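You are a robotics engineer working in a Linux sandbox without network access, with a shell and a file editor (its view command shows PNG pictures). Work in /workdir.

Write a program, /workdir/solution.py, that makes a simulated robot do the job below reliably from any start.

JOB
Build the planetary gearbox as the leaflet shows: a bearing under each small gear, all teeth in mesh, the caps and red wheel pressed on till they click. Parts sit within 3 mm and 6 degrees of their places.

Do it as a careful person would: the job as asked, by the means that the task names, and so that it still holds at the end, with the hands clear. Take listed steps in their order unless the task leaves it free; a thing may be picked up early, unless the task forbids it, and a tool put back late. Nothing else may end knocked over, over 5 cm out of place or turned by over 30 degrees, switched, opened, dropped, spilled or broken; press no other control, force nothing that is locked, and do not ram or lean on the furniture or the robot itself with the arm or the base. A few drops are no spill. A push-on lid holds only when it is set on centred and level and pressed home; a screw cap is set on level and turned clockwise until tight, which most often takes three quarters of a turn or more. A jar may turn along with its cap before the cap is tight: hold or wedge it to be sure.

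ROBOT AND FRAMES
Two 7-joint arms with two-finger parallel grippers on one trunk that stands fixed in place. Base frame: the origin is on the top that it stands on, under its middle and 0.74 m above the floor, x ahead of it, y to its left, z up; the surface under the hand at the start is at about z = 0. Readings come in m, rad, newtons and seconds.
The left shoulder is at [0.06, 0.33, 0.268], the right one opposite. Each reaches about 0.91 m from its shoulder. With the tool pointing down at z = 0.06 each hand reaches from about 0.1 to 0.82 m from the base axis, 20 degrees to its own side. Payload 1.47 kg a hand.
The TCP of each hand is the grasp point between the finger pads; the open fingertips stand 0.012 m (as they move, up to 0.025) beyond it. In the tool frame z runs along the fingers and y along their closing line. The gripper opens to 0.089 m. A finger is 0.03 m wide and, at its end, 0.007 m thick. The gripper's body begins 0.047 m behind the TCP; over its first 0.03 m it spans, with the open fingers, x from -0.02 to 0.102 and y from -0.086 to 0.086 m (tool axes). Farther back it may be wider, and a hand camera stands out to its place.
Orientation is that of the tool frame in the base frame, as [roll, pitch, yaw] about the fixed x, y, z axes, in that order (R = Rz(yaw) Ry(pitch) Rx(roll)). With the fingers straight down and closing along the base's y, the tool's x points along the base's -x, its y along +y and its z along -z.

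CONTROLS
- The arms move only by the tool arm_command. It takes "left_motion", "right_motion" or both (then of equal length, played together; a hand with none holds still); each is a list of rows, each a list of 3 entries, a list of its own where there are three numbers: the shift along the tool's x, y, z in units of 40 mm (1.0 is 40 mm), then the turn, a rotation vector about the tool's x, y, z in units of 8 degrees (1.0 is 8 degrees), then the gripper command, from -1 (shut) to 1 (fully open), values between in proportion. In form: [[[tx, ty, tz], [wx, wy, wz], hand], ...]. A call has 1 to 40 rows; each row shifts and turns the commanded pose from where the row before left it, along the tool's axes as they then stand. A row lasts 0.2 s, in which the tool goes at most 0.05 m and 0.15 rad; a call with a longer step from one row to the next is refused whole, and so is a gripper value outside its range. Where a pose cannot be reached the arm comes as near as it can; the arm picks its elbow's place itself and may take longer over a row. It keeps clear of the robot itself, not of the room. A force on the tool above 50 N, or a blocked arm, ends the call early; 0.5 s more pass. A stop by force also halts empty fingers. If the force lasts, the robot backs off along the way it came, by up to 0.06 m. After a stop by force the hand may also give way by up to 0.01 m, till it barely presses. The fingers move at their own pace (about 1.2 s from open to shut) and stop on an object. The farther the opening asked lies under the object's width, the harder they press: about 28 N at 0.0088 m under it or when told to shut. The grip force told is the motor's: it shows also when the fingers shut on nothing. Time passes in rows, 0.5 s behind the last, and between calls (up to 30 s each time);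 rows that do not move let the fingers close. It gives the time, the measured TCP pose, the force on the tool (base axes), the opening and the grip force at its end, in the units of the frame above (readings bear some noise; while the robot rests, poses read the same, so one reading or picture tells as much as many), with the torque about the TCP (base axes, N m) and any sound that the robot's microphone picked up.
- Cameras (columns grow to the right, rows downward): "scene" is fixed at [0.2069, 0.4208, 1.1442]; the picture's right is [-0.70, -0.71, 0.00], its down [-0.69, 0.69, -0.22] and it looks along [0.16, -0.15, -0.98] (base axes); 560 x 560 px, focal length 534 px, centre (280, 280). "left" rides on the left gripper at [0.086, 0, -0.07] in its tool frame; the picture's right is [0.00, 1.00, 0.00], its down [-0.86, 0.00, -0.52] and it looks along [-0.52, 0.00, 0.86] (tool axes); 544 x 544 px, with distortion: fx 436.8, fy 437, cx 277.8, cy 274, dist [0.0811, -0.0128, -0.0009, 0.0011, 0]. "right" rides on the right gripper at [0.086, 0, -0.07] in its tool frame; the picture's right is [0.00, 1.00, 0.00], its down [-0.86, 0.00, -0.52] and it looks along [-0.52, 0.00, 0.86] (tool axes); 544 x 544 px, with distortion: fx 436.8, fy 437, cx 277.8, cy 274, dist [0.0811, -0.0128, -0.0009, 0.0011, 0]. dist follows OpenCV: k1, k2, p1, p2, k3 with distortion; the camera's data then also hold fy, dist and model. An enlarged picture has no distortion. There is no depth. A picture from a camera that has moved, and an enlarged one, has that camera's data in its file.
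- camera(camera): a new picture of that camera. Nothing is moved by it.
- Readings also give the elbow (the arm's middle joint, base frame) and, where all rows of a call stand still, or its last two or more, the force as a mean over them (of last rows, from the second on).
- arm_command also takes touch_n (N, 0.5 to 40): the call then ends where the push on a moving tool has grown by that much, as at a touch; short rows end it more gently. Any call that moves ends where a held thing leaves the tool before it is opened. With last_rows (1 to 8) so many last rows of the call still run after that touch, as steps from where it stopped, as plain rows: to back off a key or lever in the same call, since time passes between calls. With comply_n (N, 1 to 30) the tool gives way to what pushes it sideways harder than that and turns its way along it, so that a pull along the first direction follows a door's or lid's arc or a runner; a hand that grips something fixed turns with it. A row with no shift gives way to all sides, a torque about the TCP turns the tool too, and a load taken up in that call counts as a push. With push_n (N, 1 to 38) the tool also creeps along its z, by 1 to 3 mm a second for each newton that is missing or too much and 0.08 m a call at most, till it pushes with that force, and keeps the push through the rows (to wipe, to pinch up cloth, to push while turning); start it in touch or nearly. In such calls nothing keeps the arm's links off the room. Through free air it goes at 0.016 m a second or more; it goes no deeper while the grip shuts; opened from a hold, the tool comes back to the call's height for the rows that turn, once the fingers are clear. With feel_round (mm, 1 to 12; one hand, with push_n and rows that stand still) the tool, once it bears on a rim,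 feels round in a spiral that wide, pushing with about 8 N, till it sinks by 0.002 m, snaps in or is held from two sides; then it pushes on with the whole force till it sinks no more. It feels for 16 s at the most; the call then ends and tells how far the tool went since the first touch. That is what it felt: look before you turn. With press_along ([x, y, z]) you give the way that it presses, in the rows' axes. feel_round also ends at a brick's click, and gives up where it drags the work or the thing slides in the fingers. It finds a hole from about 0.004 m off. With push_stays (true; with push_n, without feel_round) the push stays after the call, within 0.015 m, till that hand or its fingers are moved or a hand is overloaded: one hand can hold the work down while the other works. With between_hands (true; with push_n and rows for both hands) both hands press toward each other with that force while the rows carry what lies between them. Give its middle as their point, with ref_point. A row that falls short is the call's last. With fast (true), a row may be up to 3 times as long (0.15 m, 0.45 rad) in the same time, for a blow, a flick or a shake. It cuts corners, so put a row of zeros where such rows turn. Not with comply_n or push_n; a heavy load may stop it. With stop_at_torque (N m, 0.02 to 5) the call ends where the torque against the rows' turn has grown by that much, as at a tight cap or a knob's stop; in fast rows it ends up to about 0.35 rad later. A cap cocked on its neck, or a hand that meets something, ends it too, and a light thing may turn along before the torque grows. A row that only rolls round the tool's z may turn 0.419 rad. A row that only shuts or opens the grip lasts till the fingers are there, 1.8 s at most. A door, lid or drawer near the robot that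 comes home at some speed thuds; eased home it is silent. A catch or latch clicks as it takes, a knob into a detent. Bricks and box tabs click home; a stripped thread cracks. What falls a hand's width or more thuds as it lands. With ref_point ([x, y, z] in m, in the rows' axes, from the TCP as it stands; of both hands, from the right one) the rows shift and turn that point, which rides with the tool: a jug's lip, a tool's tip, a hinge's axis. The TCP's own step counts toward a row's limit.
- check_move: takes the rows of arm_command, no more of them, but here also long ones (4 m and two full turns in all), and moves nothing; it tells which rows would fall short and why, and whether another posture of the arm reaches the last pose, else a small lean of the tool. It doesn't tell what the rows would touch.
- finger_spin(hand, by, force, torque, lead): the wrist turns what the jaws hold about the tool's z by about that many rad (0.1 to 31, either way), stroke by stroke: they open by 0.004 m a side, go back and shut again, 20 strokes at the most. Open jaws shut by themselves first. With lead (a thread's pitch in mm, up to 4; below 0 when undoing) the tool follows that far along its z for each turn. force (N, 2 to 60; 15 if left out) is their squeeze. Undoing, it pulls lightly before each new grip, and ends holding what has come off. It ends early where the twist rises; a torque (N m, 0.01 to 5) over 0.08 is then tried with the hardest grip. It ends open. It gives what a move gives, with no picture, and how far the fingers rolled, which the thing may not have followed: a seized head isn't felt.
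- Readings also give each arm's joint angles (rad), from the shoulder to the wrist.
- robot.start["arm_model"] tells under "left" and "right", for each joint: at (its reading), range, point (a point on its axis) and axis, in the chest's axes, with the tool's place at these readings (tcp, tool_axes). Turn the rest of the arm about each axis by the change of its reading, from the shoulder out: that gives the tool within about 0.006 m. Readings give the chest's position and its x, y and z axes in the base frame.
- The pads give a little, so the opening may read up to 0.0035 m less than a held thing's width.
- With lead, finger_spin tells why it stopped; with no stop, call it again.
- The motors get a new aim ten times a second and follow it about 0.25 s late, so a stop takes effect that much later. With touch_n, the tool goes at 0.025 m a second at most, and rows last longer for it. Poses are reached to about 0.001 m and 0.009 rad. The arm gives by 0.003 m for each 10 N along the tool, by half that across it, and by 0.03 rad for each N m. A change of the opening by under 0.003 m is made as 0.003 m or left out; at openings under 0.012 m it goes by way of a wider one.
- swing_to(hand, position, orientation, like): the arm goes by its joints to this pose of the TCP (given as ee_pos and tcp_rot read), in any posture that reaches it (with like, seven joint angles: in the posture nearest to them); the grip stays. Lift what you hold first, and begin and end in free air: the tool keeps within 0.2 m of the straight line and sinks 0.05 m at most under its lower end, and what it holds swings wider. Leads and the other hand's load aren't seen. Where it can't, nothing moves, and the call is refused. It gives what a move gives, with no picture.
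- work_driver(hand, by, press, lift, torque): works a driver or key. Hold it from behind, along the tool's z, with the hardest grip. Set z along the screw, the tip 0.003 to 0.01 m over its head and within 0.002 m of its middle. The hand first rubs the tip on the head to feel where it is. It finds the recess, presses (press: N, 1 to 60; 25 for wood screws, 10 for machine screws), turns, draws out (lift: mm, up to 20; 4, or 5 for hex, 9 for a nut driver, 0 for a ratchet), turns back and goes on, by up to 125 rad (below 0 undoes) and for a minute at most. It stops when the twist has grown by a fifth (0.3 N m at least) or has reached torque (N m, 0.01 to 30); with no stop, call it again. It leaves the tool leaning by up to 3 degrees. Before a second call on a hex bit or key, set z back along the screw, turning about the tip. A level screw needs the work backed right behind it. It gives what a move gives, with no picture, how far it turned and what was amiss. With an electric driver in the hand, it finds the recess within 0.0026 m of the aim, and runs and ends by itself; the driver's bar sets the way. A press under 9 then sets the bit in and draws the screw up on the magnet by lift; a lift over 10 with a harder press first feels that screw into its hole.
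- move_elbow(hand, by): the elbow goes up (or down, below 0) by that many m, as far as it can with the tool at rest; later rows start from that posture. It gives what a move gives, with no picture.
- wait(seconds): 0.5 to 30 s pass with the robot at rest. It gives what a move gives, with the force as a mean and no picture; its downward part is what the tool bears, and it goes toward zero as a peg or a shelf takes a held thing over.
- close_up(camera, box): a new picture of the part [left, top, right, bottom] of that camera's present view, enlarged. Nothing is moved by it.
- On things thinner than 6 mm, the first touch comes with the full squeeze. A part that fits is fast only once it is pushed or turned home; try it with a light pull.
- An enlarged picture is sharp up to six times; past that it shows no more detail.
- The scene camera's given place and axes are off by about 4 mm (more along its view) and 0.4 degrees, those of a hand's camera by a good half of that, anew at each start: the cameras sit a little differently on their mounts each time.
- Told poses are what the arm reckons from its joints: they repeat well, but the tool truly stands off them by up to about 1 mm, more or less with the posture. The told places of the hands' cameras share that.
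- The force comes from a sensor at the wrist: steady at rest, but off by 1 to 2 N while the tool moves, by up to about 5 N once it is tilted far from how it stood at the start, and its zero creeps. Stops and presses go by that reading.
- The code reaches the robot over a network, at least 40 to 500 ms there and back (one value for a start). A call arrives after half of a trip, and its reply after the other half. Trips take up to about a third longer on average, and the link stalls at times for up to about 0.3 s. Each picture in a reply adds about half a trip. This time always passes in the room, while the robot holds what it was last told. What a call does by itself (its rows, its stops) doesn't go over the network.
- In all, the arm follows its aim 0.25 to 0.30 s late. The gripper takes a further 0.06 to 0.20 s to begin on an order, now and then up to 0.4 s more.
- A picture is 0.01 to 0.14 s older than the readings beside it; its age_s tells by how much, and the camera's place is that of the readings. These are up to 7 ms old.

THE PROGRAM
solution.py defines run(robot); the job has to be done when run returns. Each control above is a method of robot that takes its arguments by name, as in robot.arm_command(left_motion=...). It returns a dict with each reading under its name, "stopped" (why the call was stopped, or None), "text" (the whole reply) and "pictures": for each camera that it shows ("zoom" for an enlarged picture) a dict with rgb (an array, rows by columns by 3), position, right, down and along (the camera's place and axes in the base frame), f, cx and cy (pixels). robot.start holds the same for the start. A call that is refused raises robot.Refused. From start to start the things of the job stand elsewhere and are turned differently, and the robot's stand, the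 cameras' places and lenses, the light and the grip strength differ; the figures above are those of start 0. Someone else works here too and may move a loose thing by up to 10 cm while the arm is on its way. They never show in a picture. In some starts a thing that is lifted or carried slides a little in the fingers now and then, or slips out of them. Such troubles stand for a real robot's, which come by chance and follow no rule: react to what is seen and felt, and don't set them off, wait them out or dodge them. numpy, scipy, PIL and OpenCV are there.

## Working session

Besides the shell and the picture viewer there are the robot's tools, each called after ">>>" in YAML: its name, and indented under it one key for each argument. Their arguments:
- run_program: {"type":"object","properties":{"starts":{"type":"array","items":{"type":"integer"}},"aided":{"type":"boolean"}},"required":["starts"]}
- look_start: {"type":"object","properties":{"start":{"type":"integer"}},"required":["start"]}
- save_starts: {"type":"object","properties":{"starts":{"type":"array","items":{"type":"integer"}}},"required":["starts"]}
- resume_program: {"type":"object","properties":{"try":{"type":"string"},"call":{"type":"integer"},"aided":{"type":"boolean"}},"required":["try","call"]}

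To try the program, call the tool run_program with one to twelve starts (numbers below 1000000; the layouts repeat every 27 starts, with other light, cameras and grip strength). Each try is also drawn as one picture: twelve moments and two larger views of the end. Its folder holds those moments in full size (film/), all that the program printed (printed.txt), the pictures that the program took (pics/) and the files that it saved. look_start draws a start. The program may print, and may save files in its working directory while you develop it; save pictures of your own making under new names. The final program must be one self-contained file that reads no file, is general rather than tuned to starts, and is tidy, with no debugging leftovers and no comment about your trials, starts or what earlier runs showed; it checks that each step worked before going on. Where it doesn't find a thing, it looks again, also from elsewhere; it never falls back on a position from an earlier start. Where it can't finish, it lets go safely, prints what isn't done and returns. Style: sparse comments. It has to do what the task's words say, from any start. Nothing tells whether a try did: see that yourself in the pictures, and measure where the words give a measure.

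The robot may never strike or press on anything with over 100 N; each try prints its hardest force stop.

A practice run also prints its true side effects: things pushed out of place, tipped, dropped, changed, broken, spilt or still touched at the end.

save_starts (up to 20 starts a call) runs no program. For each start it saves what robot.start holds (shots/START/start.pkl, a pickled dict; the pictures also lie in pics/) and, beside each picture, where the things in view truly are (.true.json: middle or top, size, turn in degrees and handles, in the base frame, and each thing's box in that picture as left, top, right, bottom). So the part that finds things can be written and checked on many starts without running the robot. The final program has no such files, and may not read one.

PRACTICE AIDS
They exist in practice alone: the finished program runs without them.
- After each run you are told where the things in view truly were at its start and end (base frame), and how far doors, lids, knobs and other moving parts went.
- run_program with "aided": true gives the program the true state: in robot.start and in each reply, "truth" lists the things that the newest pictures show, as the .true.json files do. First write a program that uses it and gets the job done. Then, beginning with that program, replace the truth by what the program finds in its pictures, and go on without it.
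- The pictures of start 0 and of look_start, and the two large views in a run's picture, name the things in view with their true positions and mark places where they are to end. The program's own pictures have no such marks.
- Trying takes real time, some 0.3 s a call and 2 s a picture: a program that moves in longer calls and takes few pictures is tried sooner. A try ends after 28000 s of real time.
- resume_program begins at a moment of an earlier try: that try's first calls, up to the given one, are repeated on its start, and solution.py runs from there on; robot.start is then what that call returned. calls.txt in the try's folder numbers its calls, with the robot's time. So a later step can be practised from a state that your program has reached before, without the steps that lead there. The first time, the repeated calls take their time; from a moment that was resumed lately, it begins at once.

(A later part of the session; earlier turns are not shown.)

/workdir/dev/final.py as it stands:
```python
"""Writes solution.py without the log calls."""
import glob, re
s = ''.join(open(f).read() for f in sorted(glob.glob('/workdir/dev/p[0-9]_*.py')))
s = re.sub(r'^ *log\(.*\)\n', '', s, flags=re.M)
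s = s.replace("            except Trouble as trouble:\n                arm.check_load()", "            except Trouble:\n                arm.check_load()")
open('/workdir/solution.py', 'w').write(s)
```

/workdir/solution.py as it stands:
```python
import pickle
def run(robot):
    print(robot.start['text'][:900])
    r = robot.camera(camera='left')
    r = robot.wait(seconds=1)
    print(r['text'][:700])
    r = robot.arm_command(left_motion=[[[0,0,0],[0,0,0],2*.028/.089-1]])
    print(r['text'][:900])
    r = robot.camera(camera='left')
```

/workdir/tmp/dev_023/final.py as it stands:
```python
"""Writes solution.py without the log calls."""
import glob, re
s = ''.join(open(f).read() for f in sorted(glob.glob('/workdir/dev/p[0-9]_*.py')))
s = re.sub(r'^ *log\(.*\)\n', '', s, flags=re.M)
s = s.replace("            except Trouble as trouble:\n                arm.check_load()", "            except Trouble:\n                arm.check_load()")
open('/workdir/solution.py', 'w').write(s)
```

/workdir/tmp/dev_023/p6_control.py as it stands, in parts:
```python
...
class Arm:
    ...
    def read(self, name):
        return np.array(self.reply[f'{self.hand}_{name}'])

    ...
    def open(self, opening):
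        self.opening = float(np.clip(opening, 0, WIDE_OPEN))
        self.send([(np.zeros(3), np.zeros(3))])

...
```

>>> resume_program:
  try: "023_start242"
  call: 125

```text
start 242: the program ran to its end; ended at 288 s after 4 calls; force stops 0; side effects: none; picture: runs/024_start242/film.png
truly, at the start (base frame, m): gearbox base middle [0.304, 0.203, 0.03], turned -128.0 degrees; ball bearing middle [0.576, 0.323, 0.016], turned -126.0 degrees; ball bearing middle [0.552, 0.291, 0.016], turned -126.0 degrees; ball bearing middle [0.529, 0.258, 0.016], turned -126.0 degrees; ball bearing middle [0.506, 0.226, 0.016], turned -126.0 degrees; sun gear middle [0.504, 0.616, 0.025], turned -155.0 degrees; planet gear middle [0.276, 0.486, 0.013], turned 95.0 degrees; planet gear middle [0.643, 0.28, 0.013], turned -127.0 degrees; planet gear middle [0.65, 0.379, 0.013], turned -158.0 degrees; ring gear middle [0.393, 0.357, 0.008], turned -130.0 degrees; spacer middle [0.112, 0.211, 0.015], turned -124.0 degrees; spacer middle [-0.082, 0.103, 0.015], turned -22.0 degrees; spacer middle [0.394, 0.126, 0.015], turned -115.0 degrees; cover frame middle [0.17, 0.057, 0.014], turned -135.0 degrees; locking cap middle [0.182, 0.301, 0.008], turned -103.0 degrees; locking cap middle [0.167, -0.097, 0.008], turned 158.0 degrees
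truly, at the end (base frame, m): gearbox base middle [0.304, 0.203, 0.03], turned -128.0 degrees; ball bearing middle [0.333, 0.18, 0.018], turned -162.0 degrees; ball bearing middle [0.271, 0.189, 0.018], turned -134.0 degrees; ball bearing middle [0.31, 0.238, 0.018], turned 136.0 degrees; sun gear middle [0.304, 0.202, 0.039], turned 142.0 degrees; planet gear middle [0.276, 0.486, 0.013], turned 95.0 degrees; planet gear middle [0.65, 0.379, 0.013], turned -158.0 degrees; spacer middle [0.112, 0.211, 0.015], turned -124.0 degrees; spacer middle [-0.082, 0.103, 0.015], turned -22.0 degrees; spacer middle [0.255, -0.072, 0.015], turned -76.0 degrees; spacer middle [0.394, 0.126, 0.015], turned -115.0 degrees; cover frame middle [0.17, 0.057, 0.014], turned -135.0 degrees; locking cap middle [0.182, 0.301, 0.008], turned -103.0 degrees; locking cap middle [0.167, -0.097, 0.008], turned 158.0 degrees; locking cap middle [0.029, -0.103, 0.008], turned 115.0 degrees; locking cap middle [0.31, 0.029, 0.008], turned -139.0 degrees
clock: 283.3
left_ee_pos: [0.304, 0.2025, 0.0562]
left_tcp_rot: [3.138, 0.003, -0.529]
left_wrist_force: [0.2, 0.1, 0.5]
left_wrist_torque: [0.02, -0.01, 0.01]
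left_finger_gap: 0.0227
left_gripper_force: 28.1
left_joint angles: [0.466, -0.297, 0.016, 2.925, 0.014, 0.517, -0.059]
left_elbow: [0.028, 0.345, 0.5642]
right_ee_pos: [0.2669, -0.1554, 0.3244]
right_tcp_rot: [3.141, -0.002, 0.702]
right_wrist_force: [-0.9, -0.1, 0.2]
right_wrist_torque: [0.03, -0.13, 0.01]
right_finger_gap: 0.0265
right_gripper_force: 0.1
right_joint angles: [0.691, -0.719, 0.005, 2.375, 0.005, 1.484, -0.007]
right_elbow: [-0.058, -0.428, 0.5229]
left joints allow a turn about the tool's z of: [3.84, -3.665]
chest position: [0.0001, 0.0002, 0.2679]
chest axes: [[1.0, 0.0, 0.0], [0.0, 1.0, 0.0], [0.0, 0.0, 1.0]]
stopped in row 14 (left hand): the force on the tool changed by as much as was asked; the commanded po
clock: 285.7
left_ee_pos: [0.304, 0.2025, 0.0562]
left_tcp_rot: [3.138, 0.003, -0.529]
left_wrist_force: [0.2, 0.1, 0.3]
left_mean force: [0.12, -0.04, 0.32]
left_wrist_torque: [0.0, 0.02, 0.01]
left_finger_gap: 0.0227
left_gripper_force: 28.2
left_joint angles: [0.468, -0.295, 0.016, 2.925, 0.016, 0.517, -0.059]
left_elbow: [0.028, 0.345, 0.5642]
right_ee_pos: [0.2669, -0.1554, 0.3244]
right_tcp_rot: [3.141, -0.002, 0.702]
right_wrist_force: [-0.8, -0.1, 0.1]
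right_mean force: [-0.8, -0.06, 0.06]
right_wrist_torque: [0.02, -0.12, 0.02]
right_finger_gap: 0.0265
right_gripper_force: 0.0
right_joint angles: [0.691, -0.719, 0.005, 2.375, 0.005, 1.484, -0.007]
right_elbow: [-0.058, -0.428, 0.522
clock: 287.1
left_ee_pos: [0.304, 0.2025, 0.0561]
left_tcp_rot: [3.138, 0.003, -0.529]
left_wrist_force: [0.0, -0.2, 0.1]
left_mean force: [0.04, -0.08, 0.22]
left_wrist_torque: [0.02, 0.02, 0.01]
left_finger_gap: 0.0285
left_gripper_force: 0.1
left_joint angles: [0.468, -0.295, 0.016, 2.925, 0.016, 0.517, -0.059]
left_elbow: [0.028, 0.345, 0.5642]
right_ee_pos: [0.2669, -0.1554, 0.3244]
right_tcp_rot: [3.141, -0.002, 0.702]
right_wrist_force: [-0.8, 0.1, 0.1]
right_mean force: [-0.79, -0.07, 0.06]
right_wrist_torque: [0.0, -0.11, 0.01]
right_finger_gap: 0.0265
right_gripper_force: 0.0
right_joint angles: [0.691, -0.719, 0.005, 2.375, 0.005, 1.484, -0.007]
right_elbow: [-0.058, -0.428, 0.5229]
left joints allow a turn about the tool's z of: [3.84, -3.665]
chest position: [0.0001, 0.0002, 0.2679]
chest axes: [[1.0, 0.0, 0.0], [0.0, 1.0, 0.0], [0.0, 0.0, 1.0]]
```

```bash
cd /workdir; python dev/final.py; python -m py_compile solution.py; wc -l solution.py; grep -nE "log\(|pickle|open\('|truth|print\(" solution.py; awk 'length>124{c++} END{print c" lines >124"}' solution.py; awk 'length>120{c++} END{print c" lines >120"}' solution.py; python -m pyflakes solution.py 2>&1 | head; cat > tmp/unused.py <<'EOF'
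import ast, re, collections
src = open('/workdir/solution.py').read()
tree = ast.parse(src)
for fn in ast.walk(tree):
    if isinstance(fn, ast.FunctionDef):
        st, ld = set(), set()
        for n in ast.walk(fn):
            if isinstance(n, ast.Name):
                (st if isinstance(n.ctx, ast.Store) else ld).add(n.id)
        args = {a.arg for a in fn.args.args} - {'self'}
        for name in (st | args) - ld - {'_'}:
            print('unused in', fn.name, name)
words = collections.Counter(re.findall(r'[A-Za-z_]\w*', src))
for n in ast.walk(tree):
    if isinstance(n, (ast.FunctionDef, ast.ClassDef)) and words[n.name] < 2 and not n.name.startswith('__'):
        print('unused def', n.name)
for n in tree.body:
    if isinstance(n, ast.Assign):
        for t in ast.walk(n.targets[0]):
            if isinstance(t, ast.Name) and words[t.id] < 2:
                print('unused const', t.id)
for n in ast.walk(tree):
    if isinstance(n, ast.Attribute) and isinstance(n.ctx, ast.Store) and words[n.attr] < 2:
        print('unused attr', n.attr)
EOF
python tmp/unused.py; grep -n "#" solution.py | grep -v -- "-----" | cut -c1-170
```

```text
2126 solution.py
704:    logs = np.log(cv2.GaussianBlur(rgb.astype(np.float32), (0, 0), blur) + 6)
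720:        layers.append([np.log(cv2.GaussianBlur(view.rgb.astype(np.float32), (0, 0), r * scale) + 6) for r in (.009, .002)])
733:            misfit = ((np.log(dark.clip(.02) / looks[:, 0]) / .5) ** 2 + ((red - looks[:, 1]) / .17) ** 2
1173:            return np.log(np.exp(-gaps / .025).sum(1))
2121:        print('The gearbox is built.')
2123:        print(f'Stopped, as {trouble}. Not done:', ', '.join(step.kind for step in STEPS[done:]))
13 lines >124
36 lines >120
python3.13: No module named pyflakes
unused in do_step attempt
unused def run
unused const PLATE
unused const PIN_TOP
unused const POST_TOP
unused const DOWN
696:# The leaflet's figures: across and up the sheet (mm), and how dark and how red each is.
1094:        # The other arm counts as it stands or, if it is still to make way, by its shoulder turned aside.
1135:        # A way may be as tight as its ends are, but only close to them.
1472:    # Distance is what a picture tells worst, so the height at which it was taken counts more, unless it has slid.
1610:# How the tool slants as it takes a fallen thing, and how far it can turn from there before it meets the table.
1641:        # On the flats of its hub a gear does not turn as the fingers shut.
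1716:    # The balls are a little larger than the arm. What was planned gets some grace, so that a finer measurement does not upset it.
1944:    # The arm strays a little from its aim, and about half of that lasts.
```

```bash
cd /workdir; cat dev/p3_arms.py dev/p5_finding.py
```

```text
# ---------------------------------------------------------------- the robot's shape and reach

WIDE_OPEN = .0889
DOWN = pose(turn=(0, np.pi, 0))
MAST = np.array([drum(50, 0, 40), drum(42, 40, 85)] + [drum(34, 80, 105, (x, 0)) for x in span(.056, .028)])
POLE = np.array([[-.01 - .25 * h, 0, .1 + h, .026] for h in np.arange(0, .72, .03)] + [[-.17, 0, .88, .13]])


def tip_reach(gap):
    """How far the fingertips stand beyond the TCP."""
    return np.sqrt(.055 ** 2 - (gap / 2 - .009) ** 2) - .0297


def tool_at(tips, yaw, pitch=0., gap=0.):
    """The tool's pose with its fingertips' middle at tips and its camera side toward yaw."""
    return pose(tips, yaw * UP) @ pose(turn=(np.pi, 0, 0)) @ pose(turn=(0, pitch, 0)) @ pose(-tip_reach(gap) * UP)


def finger_boxes(gap):
    tip, y = tip_reach(gap), gap / 2
    return np.array([[(-.016, y, tip - .06), (.016, y + .015, tip)], [(-.016, -y - .015, tip - .06), (.016, -y, tip)]])


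def gripper_balls(gap):
    """Rows of x, y, z, radius in the tool frame."""
    tip, y = tip_reach(gap), gap / 2
    across = span(.012, .004)
    finger = [(x, y + .0035, tip - h, .0036) for x in across for h in (.0036, .008)]
    finger += [(x, y + .007, tip - h, .0074) for x in span(.009, .0045) for h in np.arange(.015, .05, .007)]
    knuckle = np.array([0, .061 + .36 * (gap - .02), -.045 - .36 * (gap - .02), .011])
    finger += list(np.linspace((0, y + .01, tip - .05, .014), knuckle - (0, .008, 0, 0), 5))
    body = [(0, y, z, r) for y in (.012, .03) for z, r in ((-.073, .031), (-.1, .034), (-.135, .038))]
    half = np.array(finger + body)
    rest = [(.093, 0, -.084, .023), (.068, 0, -.105, .011), (.05, 0, -.117, .011), (-.042, 0, -.094, .022),
            (-.042, 0, -.112, .022), (0, 0, -.175, .05)]
    return np.vstack([half, half * [1, -1, 1, 1], rest])


GRIPPER_HULL = [(0, 0, -.02, .06), (0, 0, -.1, .075), (.085, 0, -.085, .035), (0, 0, -.175, .05)]


def shape_balls(form):
    """Small balls on the outside of a shape."""
    rims = [rim(max(r / MM - 2, .1), z / MM, (x, y, 0), max(int(r / MM), 1))[:, :3]
            for x, y, r, low, high, _ in form.drums for z in (low + .002, high - .002)]
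    points = np.vstack(rims)
    return np.c_[points, np.full(len(points), .002)]


def carried(T, balls):
    """The balls at each of the poses T."""
    at = balls[:, :3] @ np.swapaxes(T[..., :3, :3], -1, -2) + T[..., None, :3, 3]
    return np.concatenate([at, np.broadcast_to(balls[:, 3:], at.shape[:-1] + (1,))], -1)


class Chain:
    """One arm's kinematics, for many postures at once."""

    def __init__(self, start, hand):
        model = start['arm_model'][hand]
        chest = pose(start['chest position'])
        chest[:3, :3] = np.transpose(start['chest axes'])
        self.zero, self.limits = np.array(model['at']), np.array(model['range'])
        self.points, self.axes = apply(chest, model['point']), unit(np.array(model['axis']) @ chest[:3, :3].T)
        self.tool = chest @ pose(model['tcp'], turn_of(np.transpose(model['tool_axes'])))
        self.signs = np.where(np.arange(7) % 2, 1, np.sign(self.axes[0, 2]))
        self.shoulder = self.points[0]

    def forward(self, q):
        """Tool poses, and each joint's point and axis."""
        T = np.tile(np.eye(4), (len(q), 1, 1))
        points, axes = [], []
        for point, axis, angle in zip(self.points, self.axes, (q - self.zero).T):
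            points.append(T[:, :3, :3] @ point + T[:, :3, 3])
            axes.append(T[:, :3, :3] @ axis)
            joint = np.tile(np.eye(4), (len(q), 1, 1))
            joint[:, :3, :3] = Rotation.from_rotvec(angle[:, None] * axis).as_matrix()
            joint[:, :3, 3] = point - joint[:, :3, :3] @ point
            T = T @ joint
        return T @ self.tool, np.stack(points, 1), np.stack(axes, 1)

    def solve(self, tools):
        """Elbow-up postures for the tool poses, and which of them are comfortably within range."""
        tools = np.asarray(tools)
        out = tools[:, :3, 3] - .247 * tools[:, :3, 2] - self.shoulder
        azimuth = np.arctan2(out[:, 1], out[:, 0])
        q = np.tile([0, 0, 0, 2.1, 0, 1.2, 0], (len(tools), 1))
        q[:, 0], q[:, 6] = azimuth, wrap(azimuth - np.arctan2(tools[:, 1, 0], tools[:, 0, 0]))
        q *= self.signs
        for _ in range(18):
            T, points, axes = self.forward(q)
            error = np.c_[tools[:, :3, 3] - T[:, :3, 3], turn_of(tools[:, :3, :3] @ np.swapaxes(T[:, :3, :3], 1, 2))]
            J = np.concatenate([np.cross(axes, T[:, None, :3, 3] - points), axes], -1)
            J[:, 2] = 0
            step = (J @ np.linalg.solve(np.swapaxes(J, 1, 2) @ J + 2e-5 * np.eye(6), error[..., None]))[..., 0]
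            q += step / np.maximum(abs(step).max(1, keepdims=True) / .4, 1)
        q[:, 6] = wrap(q[:, 6])
        return q, (norm(error) < 3e-4) & self.comfortable(q)

    def comfortable(self, q):
        room = np.minimum(q - self.limits[:, 0], self.limits[:, 1] - q)
        return (room > [.1, .1, 0, .015, .1, .1, .2]).all(1) & (q[:, 3] > .62) & (q[:, 5] > .25)

    def balls(self, q):
        """Balls that cover the links, from the shoulder's bulge to the wrist."""
        _, p, a = self.forward(q)
        foot = lambda point, i: p[:, i] + a[:, i] * ((point - p[:, i]) * a[:, i]).sum(-1, keepdims=True)
        corners = [p[:, 1], p[:, 2], p[:, 3], foot(p[:, 3], 4), p[:, 5], foot(p[:, 5], 6), p[:, 6],
                   p[:, 1] + .06 * self.signs[0] * a[:, 1]]
        links = ((0, 7, 1, .095), (0, 1, 5, .075), (1, 2, 1, .085), (2, 3, 1, .07), (3, 4, 7, .06), (4, 5, 2, .055),
                 (5, 6, 2, .047))
        return np.stack([np.c_[corners[i] + s * (corners[j] - corners[i]), np.full(len(q), r)]
                         for i, j, n, r in links for s in np.arange(1, n + 1) / n], 1)

    def around(self, radius, height, azimuth, turn, pitch=0.):
        """A tool pose by its place round the shoulder; turn is that of the camera's side from outward."""
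        return tool_at(self.shoulder * (1, 1, 0) + radius * heading(azimuth) + height * UP, azimuth + turn, pitch)

    def column(self):
        return np.array([drum(66, 0, 14, self.shoulder), drum(53, 0, 200, self.shoulder), drum(75, 170, 330, self.shoulder),
                         drum(26, 0, 55, self.shoulder - (.085, 0, 0))])


def gap_to_drums(balls, drums):
    """For each pose, the least distance of its balls to the drums."""
    r = apart(balls[..., None, :], drums)
    side = np.maximum(r - drums[:, 2], np.where(drums[:, 5] > 0, drums[:, 5] - r, -1))
    rise = np.maximum(balls[..., 2:3] - drums[:, 4], drums[:, 3] - balls[..., 2:3])
    distance = np.hypot(side.clip(0), rise.clip(0)) + np.maximum(side, rise).clip(None, 0)
    return (distance.min(-1) - balls[..., 3]).min(-1)


def gap_to_balls(balls, others):
    return (norm(balls[..., None, :3] - others[:, :3]) - others[:, 3] - balls[..., 3:]).min((-1, -2))


def gap_to_things(balls, things):
    least = np.full(len(balls), 1.)
    for thing in things:
        near = norm(balls[..., :3] - thing.middle) - balls[..., 3] < thing.size + .03
        poses, which = near.any(1), near.any(0)
        if poses.any():
            local = balls[poses][:, which]
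            local = np.concatenate([apply(inverse(thing.pose), local[..., :3]), local[..., 3:]], -1)
            least[poses] = np.minimum(least[poses], gap_to_drums(local, thing.shape.drums))
    return least


LEAFLET_LEAN = 60 * DEG


class Room:
    """What stands fixed. The leaflet's frame has x toward the wall behind it, which bears a shelf, and y to its left."""

    def __init__(self, leaflet, chains):
        self.leaflet, self.chains = leaflet, chains
        self.drums = np.vstack([MAST] + [c.column() for c in chains.values()])

    def local(self, points):
        return apply(inverse(self.leaflet), points)

    def gap_to_leaflet(self, points):
        x, y, z = np.moveaxis(self.local(points), -1, 0)
        out = np.stack([abs(y) - .215, z * np.cos(LEAFLET_LEAN) - x * np.sin(LEAFLET_LEAN) - .004, z - .265, x - .21], -1)
        return norm(out.clip(0)) + out.max(-1).clip(None, 0)

    def gap(self, hand, links, gripper):
        links = links[:, 1:]
        balls = np.concatenate([links, gripper], 1)
        x, y, z = np.moveaxis(self.local(balls[..., :3]), -1, 0)
        walls = np.min([.27 - .12 * abs(y) - x, 1.02 - abs(y), np.maximum(-.05 - x, .74 - z)], 0)
        fixed = np.minimum(self.gap_to_leaflet(balls[..., :3]), walls) - balls[..., 3]
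        others = np.vstack([MAST] + [c.column() for h, c in self.chains.items() if h != hand])
        robot = np.min([gap_to_drums(links[:, :-4], others), gap_to_drums(balls[:, links.shape[1] - 4:], self.drums),
                        gap_to_balls(balls, POLE)], 0)
        return np.min([fixed.min(1), robot + .003, (links[..., 2] - links[..., 3]).min(1)], 0)

    def on_table(self, points, margin=0.):
        x, y, _ = np.moveaxis(self.local(points), -1, 0)
        return (x > -.62 - margin) & (x < .2) & (abs(y) < .72 + margin)

    def in_sight(self, eye, points, balls):
        """Which points no leaflet, column, mast or link (balls) hides from the eye."""
        balls = np.vstack([balls, POLE])
        way = eye - points
        share = np.clip(((balls[:, :3] - points[:, None]) * way[:, None]).sum(-1) / (way * way).sum(-1)[:, None], 0, 1)
        free = (norm(points[:, None] + share[..., None] * way[:, None] - balls[:, :3]) > balls[:, 3]).all(1)
        steps = np.minimum(np.arange(0, .28, .02)[:, None, None] / way[:, 2:], 1)
        free &= (self.gap_to_leaflet(points + steps * way) > .006).all(0)
        return free & ~behind_drums(points + MM * UP, eye, self.drums)


# ---------------------------------------------------------------- finding things in wide pictures

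# The leaflet's figures: across and up the sheet (mm), and how dark and how red each is.
FIGURES = [(-148, 213, 1.2, 0), (-49, 209, .55, 0), (51, 209, .5, 0), (150, 211, .7, -.3),
           (-147, 127, .7, .45), (-48, 119, .45, .1), (51, 119, .4, .05), (150, 117, .4, .1),
           (-150, 34, .45, .25), (-23, 45, .9, .25), (127, 43, .9, .3)]


def log_colours(rgb, blur):
    """Per pixel: red over green, blue over green, and brightness, all as logarithms."""
    logs = np.log(cv2.GaussianBlur(rgb.astype(np.float32), (0, 0), blur) + 6)
    return np.stack([logs[..., 0] - logs[..., 1], logs[..., 2] - logs[..., 1], logs.max(-1)], -1)


def on_leaflet(sheet):
    across, up = np.moveaxis(np.array(sheet) * MM, -1, 0)
    return np.stack([up * np.cos(LEAFLET_LEAN), -across, .002 + up * np.sin(LEAFLET_LEAN)], -1)


def find_leaflet(views):
    """The leaflet's pose, and how well each view bears it out. The first view's camera is the least exact."""
    marks = on_leaflet([[(u + side, v) for side in (0, -46, 46)] for u, v, _, _ in FIGURES])
    looks = np.array(FIGURES)[:, 2:]
    layers = []
    for view in views:
        scale = view.f / norm(view.eye - (.5, 0, .1))
        layers.append([np.log(cv2.GaussianBlur(view.rgb.astype(np.float32), (0, 0), r * scale) + 6) for r in (.009, .002)])

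    def score(places, yaw, inset):
        outline = [[(u, inset), (u, -inset)] for u in (-195, -95, -75, 50, 70, 175, 195)]
        outline += [[(side * (210 - inset), v), (side * (210 + inset), v)] for side in (-1, 1) for v in (15, 45)]
        shift = np.c_[places, np.zeros(len(places))][:, None, None]
        figures, borders = (apply(flat(0, 0, 0, yaw), points) + shift for points in (marks, on_leaflet(outline)))
        support = []
        for view, (soft, sharp) in zip(views, layers):
            pixels = view.project(figures)
            figure, paper = view.lookup(soft, pixels[:, :, 0]), view.lookup(sharp, pixels[:, :, 1:])
            ink = paper.mean(2) - figure
            dark, red = ink[..., 1], ink[..., 1] - ink[..., 0]
            misfit = ((np.log(dark.clip(.02) / looks[:, 0]) / .5) ** 2 + ((red - looks[:, 1]) / .17) ** 2
                      + ((paper[:, :, 0, 1] - paper[:, :, 1, 1]) / .25) ** 2
                      + ((paper[..., 0] - paper[..., 2]).max(2) - .35).clip(0) ** 2 / .1 ** 2)
            inked = np.exp(-.5 * misfit) * view.inside(pixels).all(-1)
            pixels = view.project(borders)
            paper, wood = np.moveaxis(view.lookup(sharp, pixels), 2, 0)
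            paler = paper - wood
            misfit = ((paler[..., 2] - paler[..., 0] - .42) / .15) ** 2 + (paler[..., 1] / .2).clip(None, 0) ** 2
            edged = np.exp(-.5 * misfit) * view.inside(pixels).all(-1)
            support.append(np.sqrt(inked).sum(1) + .5 * edged.sum(1))
        return np.transpose(support)

    def best(xs, ys, turns, inset, trust):
        places = grid(xs, ys)
        support = np.array([score(places, yaw, inset) for yaw in turns])
        scores = support.sum(-1) - (1 - trust) * support[..., 0]
        i, j = np.unravel_index(scores.argmax(), scores.shape)
        return scores[i, j], *places[j], turns[i], tuple(support[i, j])

    rough = sorted(best(np.arange(.2, .8, .0125), span(.5, .0125), [yaw], 10, 1) for yaw in span(120, 4) * DEG)
    _, x, y, yaw, _ = max(best(x + span(.02, .004), y + span(.02, .004), yaw + span(4, 2) * DEG, 8, 1)
                          for _, x, y, yaw, _ in rough[-6:])
    _, x, y, yaw, support = best(x + span(.08, .004), y + span(.08, .004), yaw + span(7, 1) * DEG, 5, .35)
    return flat(x, y, 0, yaw), np.array(support)


def wood_colour(colours):
    red, blue, _ = colours.T
    woody = (red > .08) & (red < .45) & (blue < -.22) & (blue > -.6)
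    return np.median(colours[woody], 0) if woody.sum() > 300 else None


def colour_masks(colours):
    """colours: as from log_colours, less those of the table's wood."""
    red, blue, light = np.moveaxis(colours, -1, 0)
    wood = (abs(red) < .11) & (blue < .15) & (blue > -.2) & (light > -.55)
    blur = lambda image: cv2.blur(image.astype(np.float32), (61, 61))
    light = light - blur(light * wood) / (blur(wood) + .03)
    flush = red + .55 * blue
    plain = (red > -.4) & (abs(flush) < .14) & (blue > .17)
    return {
        'wood': wood,
        'blue': (red < -.25) & (blue > .5) | (flush < -.17) & (blue > .36),
        'yellow': (red < .05 - .15 * blue) & (red > -.3) & (blue < -.33),
        'orange': (red > .09 - .2 * blue) & (red > .1) & (blue < .14 - .42 * red),
        'green': (flush < -.33) & (blue < .3) & (red < -.3),
        'red': (flush > .17) & (blue > .14 - .42 * red) & (light > -1.4),
        'black': (light < -.58) & (abs(red) < .3) & (blue > -.3) & (blue < .45),
        'grey': plain & (light < -.25) & (light > -1.5),
        'white': plain & (light > -.25),
    }


SILHOUETTES = {
    'bearing': [drum(9.3, 6.5, 7)],
    'sun': [drum(18.5, 0, 14), drum(11.5, 14, 25), drum(6, 25, 50)],
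    'planet': [drum(18.5, 0, 14), drum(11.5, 14, 25)],
    'ring': [drum(6, 0, 16, .06 * heading(a)) for a in np.arange(72) * 5 * DEG],
    'cover': [*SHAPES['cover'].drums[1:]] + [drum(5, 0, 8, .036 * heading(a)) for a in np.arange(36) * 10 * DEG],
    'base': SHAPES['base'].drums[8:],
}


def silhouette(view, kind, T):
    mask = np.zeros(view.rgb.shape[:2], np.uint8)
    circle = heading(np.arange(12) * 30 * DEG)
    for x, y, r, low, high, _ in SILHOUETTES.get(kind, SHAPES[kind].drums):
        corners = view.project(apply(T, np.vstack([(x, y, z) + r * circle for z in (low, high)])))
        cv2.fillConvexPoly(mask, cv2.convexHull(np.rint(corners * 4).astype(np.int32)), 1, shift=2)
    return mask


def centroid(mask):
    m = cv2.moments(mask, True)
    return np.array([m['m10'], m['m01']]) / max(m['m00'], 1)


def match_blob(view, blob, kind, T):
    """Slides a thing over the table till its silhouette covers the blob; gives the overlap and the pose."""
    middle = Thing(kind, T).middle
    goal = view.drop(centroid(blob), middle[2])
    T = shifted(T, goal - middle)
    drawn = silhouette(view, kind, T)
    if not .4 < drawn.sum() / blob.sum() < 2.5:
        return 0., T
    T = shifted(T, goal - view.drop(centroid(drawn), middle[2]))
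    drawn = silhouette(view, kind, T)
    return (drawn & blob).sum() / (drawn | blob).sum(), T


def resting_poses(kind, dropped=False, on_base=False):
    """The poses in which a thing usually stands, and those in which else it may lie or lean."""
    usual = {'bearing': RACK_HEIGHT, 'cover': REST_HEIGHT}.get(kind, 0)
    levels = [0] + [.012, .026, .04, .055] * (dropped and on_base)
    leans = [0] + ([20, 40, 60] + FALLEN_LEANS[kind] if dropped and kind not in LARGE else [])
    turns = np.arange(0, 90, 6) * DEG if kind in ('base', 'cover') else [0]
    lying = [flat(0, 0, 0, yaw) @ pose(turn=(0, lean * DEG, 0))
             for lean in leans for yaw in (np.arange(18) * 20 * DEG if lean % 180 else turns)]
    unusual = [raised(T, z - Thing(kind, T).bottom) for T in lying for z in levels] if dropped or kind == 'bearing' else []
    return [flat(0, 0, usual, yaw) for yaw in turns], unusual


def identify(view, blob, kind, likely, unlikely):
    """How well a thing of that kind covers the blob, and that thing, with the best few other poses of each lean."""
    matches = [match_blob(view, blob, kind, T) for T in likely + unlikely]
    order = np.argsort([-overlap - .12 * (i < len(likely)) for i, (overlap, _) in enumerate(matches)])
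    overlap, T = matches[order[0]]
    chosen = []
    for fit, other in (matches[i] for i in order):
        alike = [c for c in chosen if abs(lean_of(c) - lean_of(other)) < DEG]
        fresh = abs(other[2, 2]) > .999 or all(norm((c - other)[:3, 2]) > .1 for c in alike)
        if fit > .7 * overlap and fresh and len(alike) < (6 if lean_of(other) > 80 * DEG else 4):
            chosen.append(other)
    return overlap, Thing(kind, T, 1 / view.scale(T[:3, 3]) / max(overlap, .1) ** 2, tuple(chosen[1:]))


def spot_things(view, masks, clear, poses_of, dropped=None):
    """The things that show whole within the clear part of a picture; of the dropped kind, also those a little cut off."""
    found = []
    border = cv2.dilate((~clear).astype(np.uint8), np.ones((3, 3), np.uint8), borderValue=1) > 0
    for colour in sorted({kind.colour for kind in KINDS.values()}):
        mask = masks[colour].astype(np.uint8)
        if colour in ('grey', 'white', 'black', 'orange'):
            mask = cv2.morphologyEx(mask, cv2.MORPH_OPEN, np.ones((3, 3), np.uint8))
        count, labels, stats, middles = cv2.connectedComponentsWithStats(mask & clear)
        for i in range(1, count):
            place = view.drop(middles[i], .01)
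            size = stats[i, cv2.CC_STAT_AREA] / view.scale(place) ** 2
            if stats[i, cv2.CC_STAT_AREA] < 14 or size < (.002 if colour in ('grey', 'white', 'orange') else 6e-5):
                continue
            blob = (labels == i).astype(np.uint8)
            outline = max(cv2.findContours(blob, cv2.RETR_EXTERNAL, cv2.CHAIN_APPROX_NONE)[0], key=len)
            if colour not in ('white', 'orange'):
                cv2.drawContours(blob, [outline], -1, 1, -1)
            cut = view.lookup(border, outline[:, 0]).mean()
            whole = cut <= (.08 if size > .002 else .02)
            if not whole and not (dropped and colour == KINDS[dropped].colour and cut < .3):
                continue
            if colour == 'black' and masks['wood'][cv2.dilate(blob, np.ones((13, 13), np.uint8)) > blob].mean() < .5:
                continue
            overlap, thing = max((identify(view, blob, kind, *poses_of(kind, place)) for kind in KINDS
                                  if KINDS[kind].colour == colour), key=lambda m: m[0])
            if overlap > {'cover': .5, 'bearing': .5, 'ring': .55, 'base': .72}.get(thing.kind, .6):
                found.append(thing if whole else replace(thing, doubt=1.))
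    return found
```

```bash
cd /workdir; awk 'length>120 && $0 !~ /^ *log\(/ {print FILENAME":"FNR": "$0}' dev/p[0-9]_*.py; cat tmp/ed.py; grep -n "DOWN\|PLATE\|PIN_TOP\|POST_TOP" dev/*.py | cut -c1-120
```

```text
dev/p2_parts.py:70:     edges, studs = [around(np.vstack([stroke((75, 0, 11), (75, 62, 11), 10), stroke((74, 0, 12), (74, 62, 12), 3)]), 4)], []
dev/p2_parts.py:99:     return shape([rim(66, 15.8, count=140), rim(66, 0, count=70), around(flanks, 36)], [drum(66, 0, 16, bore=57.3)] + teeth)
dev/p2_parts.py:110:     'bearing': shape([rim(10.98, 6.6), rim(10.56, 7), rim(9.42, 7), rim(5.69, 7), rim(4.36, 7), rim(3.95, 6.6), rim(10.98, .4)],
dev/p2_parts.py:112:     'sun': shape([gear_teeth(), rim(10.22, 25), rim(11.44, 23.8), rim(11.44, 14), rim(4.8, 50), rim(5.99, 48.2), rim(5.99, 25)],
dev/p2_parts.py:121:                  [drum(8.95, .5, 12, bore=4.2), drum(8.45, 0, 1, bore=5.25), drum(7.45, 10, 14.5), drum(4, 10, 16)], (0,)),
dev/p2_parts.py:171:     """doubt: the size of a pixel (m) in the picture that placed it. others: further poses that would look much the same.
dev/p3_arms.py:122:         return np.array([drum(66, 0, 14, self.shoulder), drum(53, 0, 200, self.shoulder), drum(75, 170, 330, self.shoulder),
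dev/p3_arms.py:155:     """What stands fixed. The leaflet's frame has x toward the wall behind it, which bears a shelf, and y to its left."""
dev/p3_arms.py:166:         out = np.stack([abs(y) - .215, z * np.cos(LEAFLET_LEAN) - x * np.sin(LEAFLET_LEAN) - .004, z - .265, x - .21], -1)
dev/p4_views.py:156:         """For each point the offset of the likeliest edge along its normal, and a weight. Blur shifts no edge in linear light."""
dev/p4_views.py:181:             change = change + np.linalg.solve((J.T * trust) @ J + stiffness, (J.T * trust) @ offset - stiffness @ change)
dev/p5_finding.py:29:         layers.append([np.log(cv2.GaussianBlur(view.rgb.astype(np.float32), (0, 0), r * scale) + 6) for r in (.009, .002)])
dev/p5_finding.py:140:     unusual = [raised(T, z - Thing(kind, T).bottom) for T in lying for z in levels] if dropped or kind == 'bearing' else []
dev/p5_finding.py:159:     """The things that show whole within the clear part of a picture; of the dropped kind, also those a little cut off."""
dev/p6_control.py:6:     """aim and opening are what the arm was last told; load is the held thing in the tool frame, hold how it was taken."""
dev/p6_control.py:36:         """Fingers that have closed further have either lost the load, or caught it by a thinner part as it slid down."""
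dev/p6_control.py:63:         return np.concatenate([self.chain.balls(q), carried(self.chain.forward(q)[0], np.array(GRIPPER_HULL + load))], 1)
dev/p7_table.py:94:         return np.rint(self.stations[arm.hand][:, 0] * arm.chain.signs[0] * np.sign(arm.chain.shoulder[1]) / STATION_STEP)
dev/p7_table.py:219:             if outline.any() and view.inside(view.project(thing.middle)) and (masks['wood'] & clear)[outline].mean() > .75:
dev/p8_skills.py:42:         thing.pose = shifted(thing.pose, view.drop(view.project(thing.middle), thing.middle[2] - thing.bottom) - thing.middle)
dev/p8_skills.py:107:     fit = Fit(view, held.shape, held.pose, (reach, .7 * MM, reach, .01, min(20 * reach, .2), spin), arm.screens(view)[:1],
dev/p8_skills.py:199:     rough, _ = Fit(view, base.shape, base.pose, spread, arm.screens(view)).solve((.014, .014, .01), yaws(.15, .025), 2 * MM, 6)
dev/p8_skills.py:202:     quality = [Fit(view, pins, T, [MM] * 3 + [.003] * 3, arm.screens(view)).refine(np.zeros(6), .3 * MM)[0] for T in quarters]
dev/p8_skills.py:267:     """The tool in the thing's frame, the gripped point in the tool's, the width there, and the turn after which it repeats."""
dev/p8_skills.py:282:     tool = tool_at(at + inset * abs(np.sin(pitch)) * UP, yaw, pitch, width) @ pose((np.sign(pitch) * (.015 - inset), 0, 0))
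dev/p8_skills.py:293:         return [pinch(spec.tips * UP, turn * DEG, pitch, spec.width, spec.pitch) for turn in ((7.5, 22.5) if pitch else (7.5,))]
dev/p8_skills.py:310:     sure = np.minimum(offsets[:, 2], .015 - abs(offsets[:, 0])).clip(0, .007) + .3 * setting.clip(None, 0) - (taking < .002)
dev/p8_skills.py:317:     """Holds that turn a fallen thing so far that it tips onto its foot; one that is upside down is brought to rest half way."""
dev/p8_skills.py:339:     """The tool raised till what it holds is clear of all that stands on the table; one that leans far also draws back."""
dev/p8_skills.py:367:     # The balls are a little larger than the arm. What was planned gets some grace, so that a finer measurement does not upset it.
dev/p8_skills.py:401:         finishers = [(arm, hold, found[0] - abs(pitch)) for pitch in pitches for arm in table.arms for hold in holds(kind, pitch)
dev/p8_skills.py:470:     arm.hold = replace(hold, tool=inverse(thing.pose) @ tool, step=2 * np.pi if hold.aslant else min(hold.step, 90 * DEG))
dev/p9_job.py:7:     """at: the seat on the base. entry: the height above it of the first touch. caught: below this it cannot fall off."""
dev/p9_job.py:104:         if found := best_tool(table, arm, pinch(part.shape.height * UP, 0, pitch, 0.), part.pose, part, 0., near, least):
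dev/p9_job.py:151:         thing, arm, hold, tool, spot = plan(table, [t for t in things if table.on_base(t.middle)] or things, seat_of(table, step))
dev/p9_job.py:210:     for arm, thing in itertools.product(table.arms_for(table.base), [table.base] + [t for t in table.loose if t.kind == 'ring']):
def sub(f,a,b):
    import glob
    f=glob.glob(f'/workdir/dev/{f}*.py')[0]
    s=open(f).read(); assert s.count(a)==1,(f,a,s.count(a)); open(f,'w').write(s.replace(a,b))
def cut(f,a,b,new):
    import glob
    f=glob.glob(f'/workdir/dev/{f}*.py')[0]
    s=open(f).read(); assert s.count(a)==1,(f,a,s.count(a)); i=s.index(a); j=s.index(b,i+1) if b else len(s); open(f,'w').write(s[:i]+new+s[j:])
dev/e_right.py:51:        p = lean_of(arm.aim @ DOWN) * np.sign(arm.aim[2, 0])
dev/p2_parts.py:5:PLATE, PIN_TOP, POST_TOP = 12 * MM, 26.8 * MM, 60 * MM
dev/p3_arms.py:6:DOWN = pose(turn=(0, np.pi, 0))
dev/p9_job.py:156:    log('plan', arm.hand, thing.middle / MM, spot is not None, 'pitch', lean_of(tool @ DOWN) / DEG, 'l
dev/x0.py:5:DOWN=np.diag([-1.,1,-1])
```

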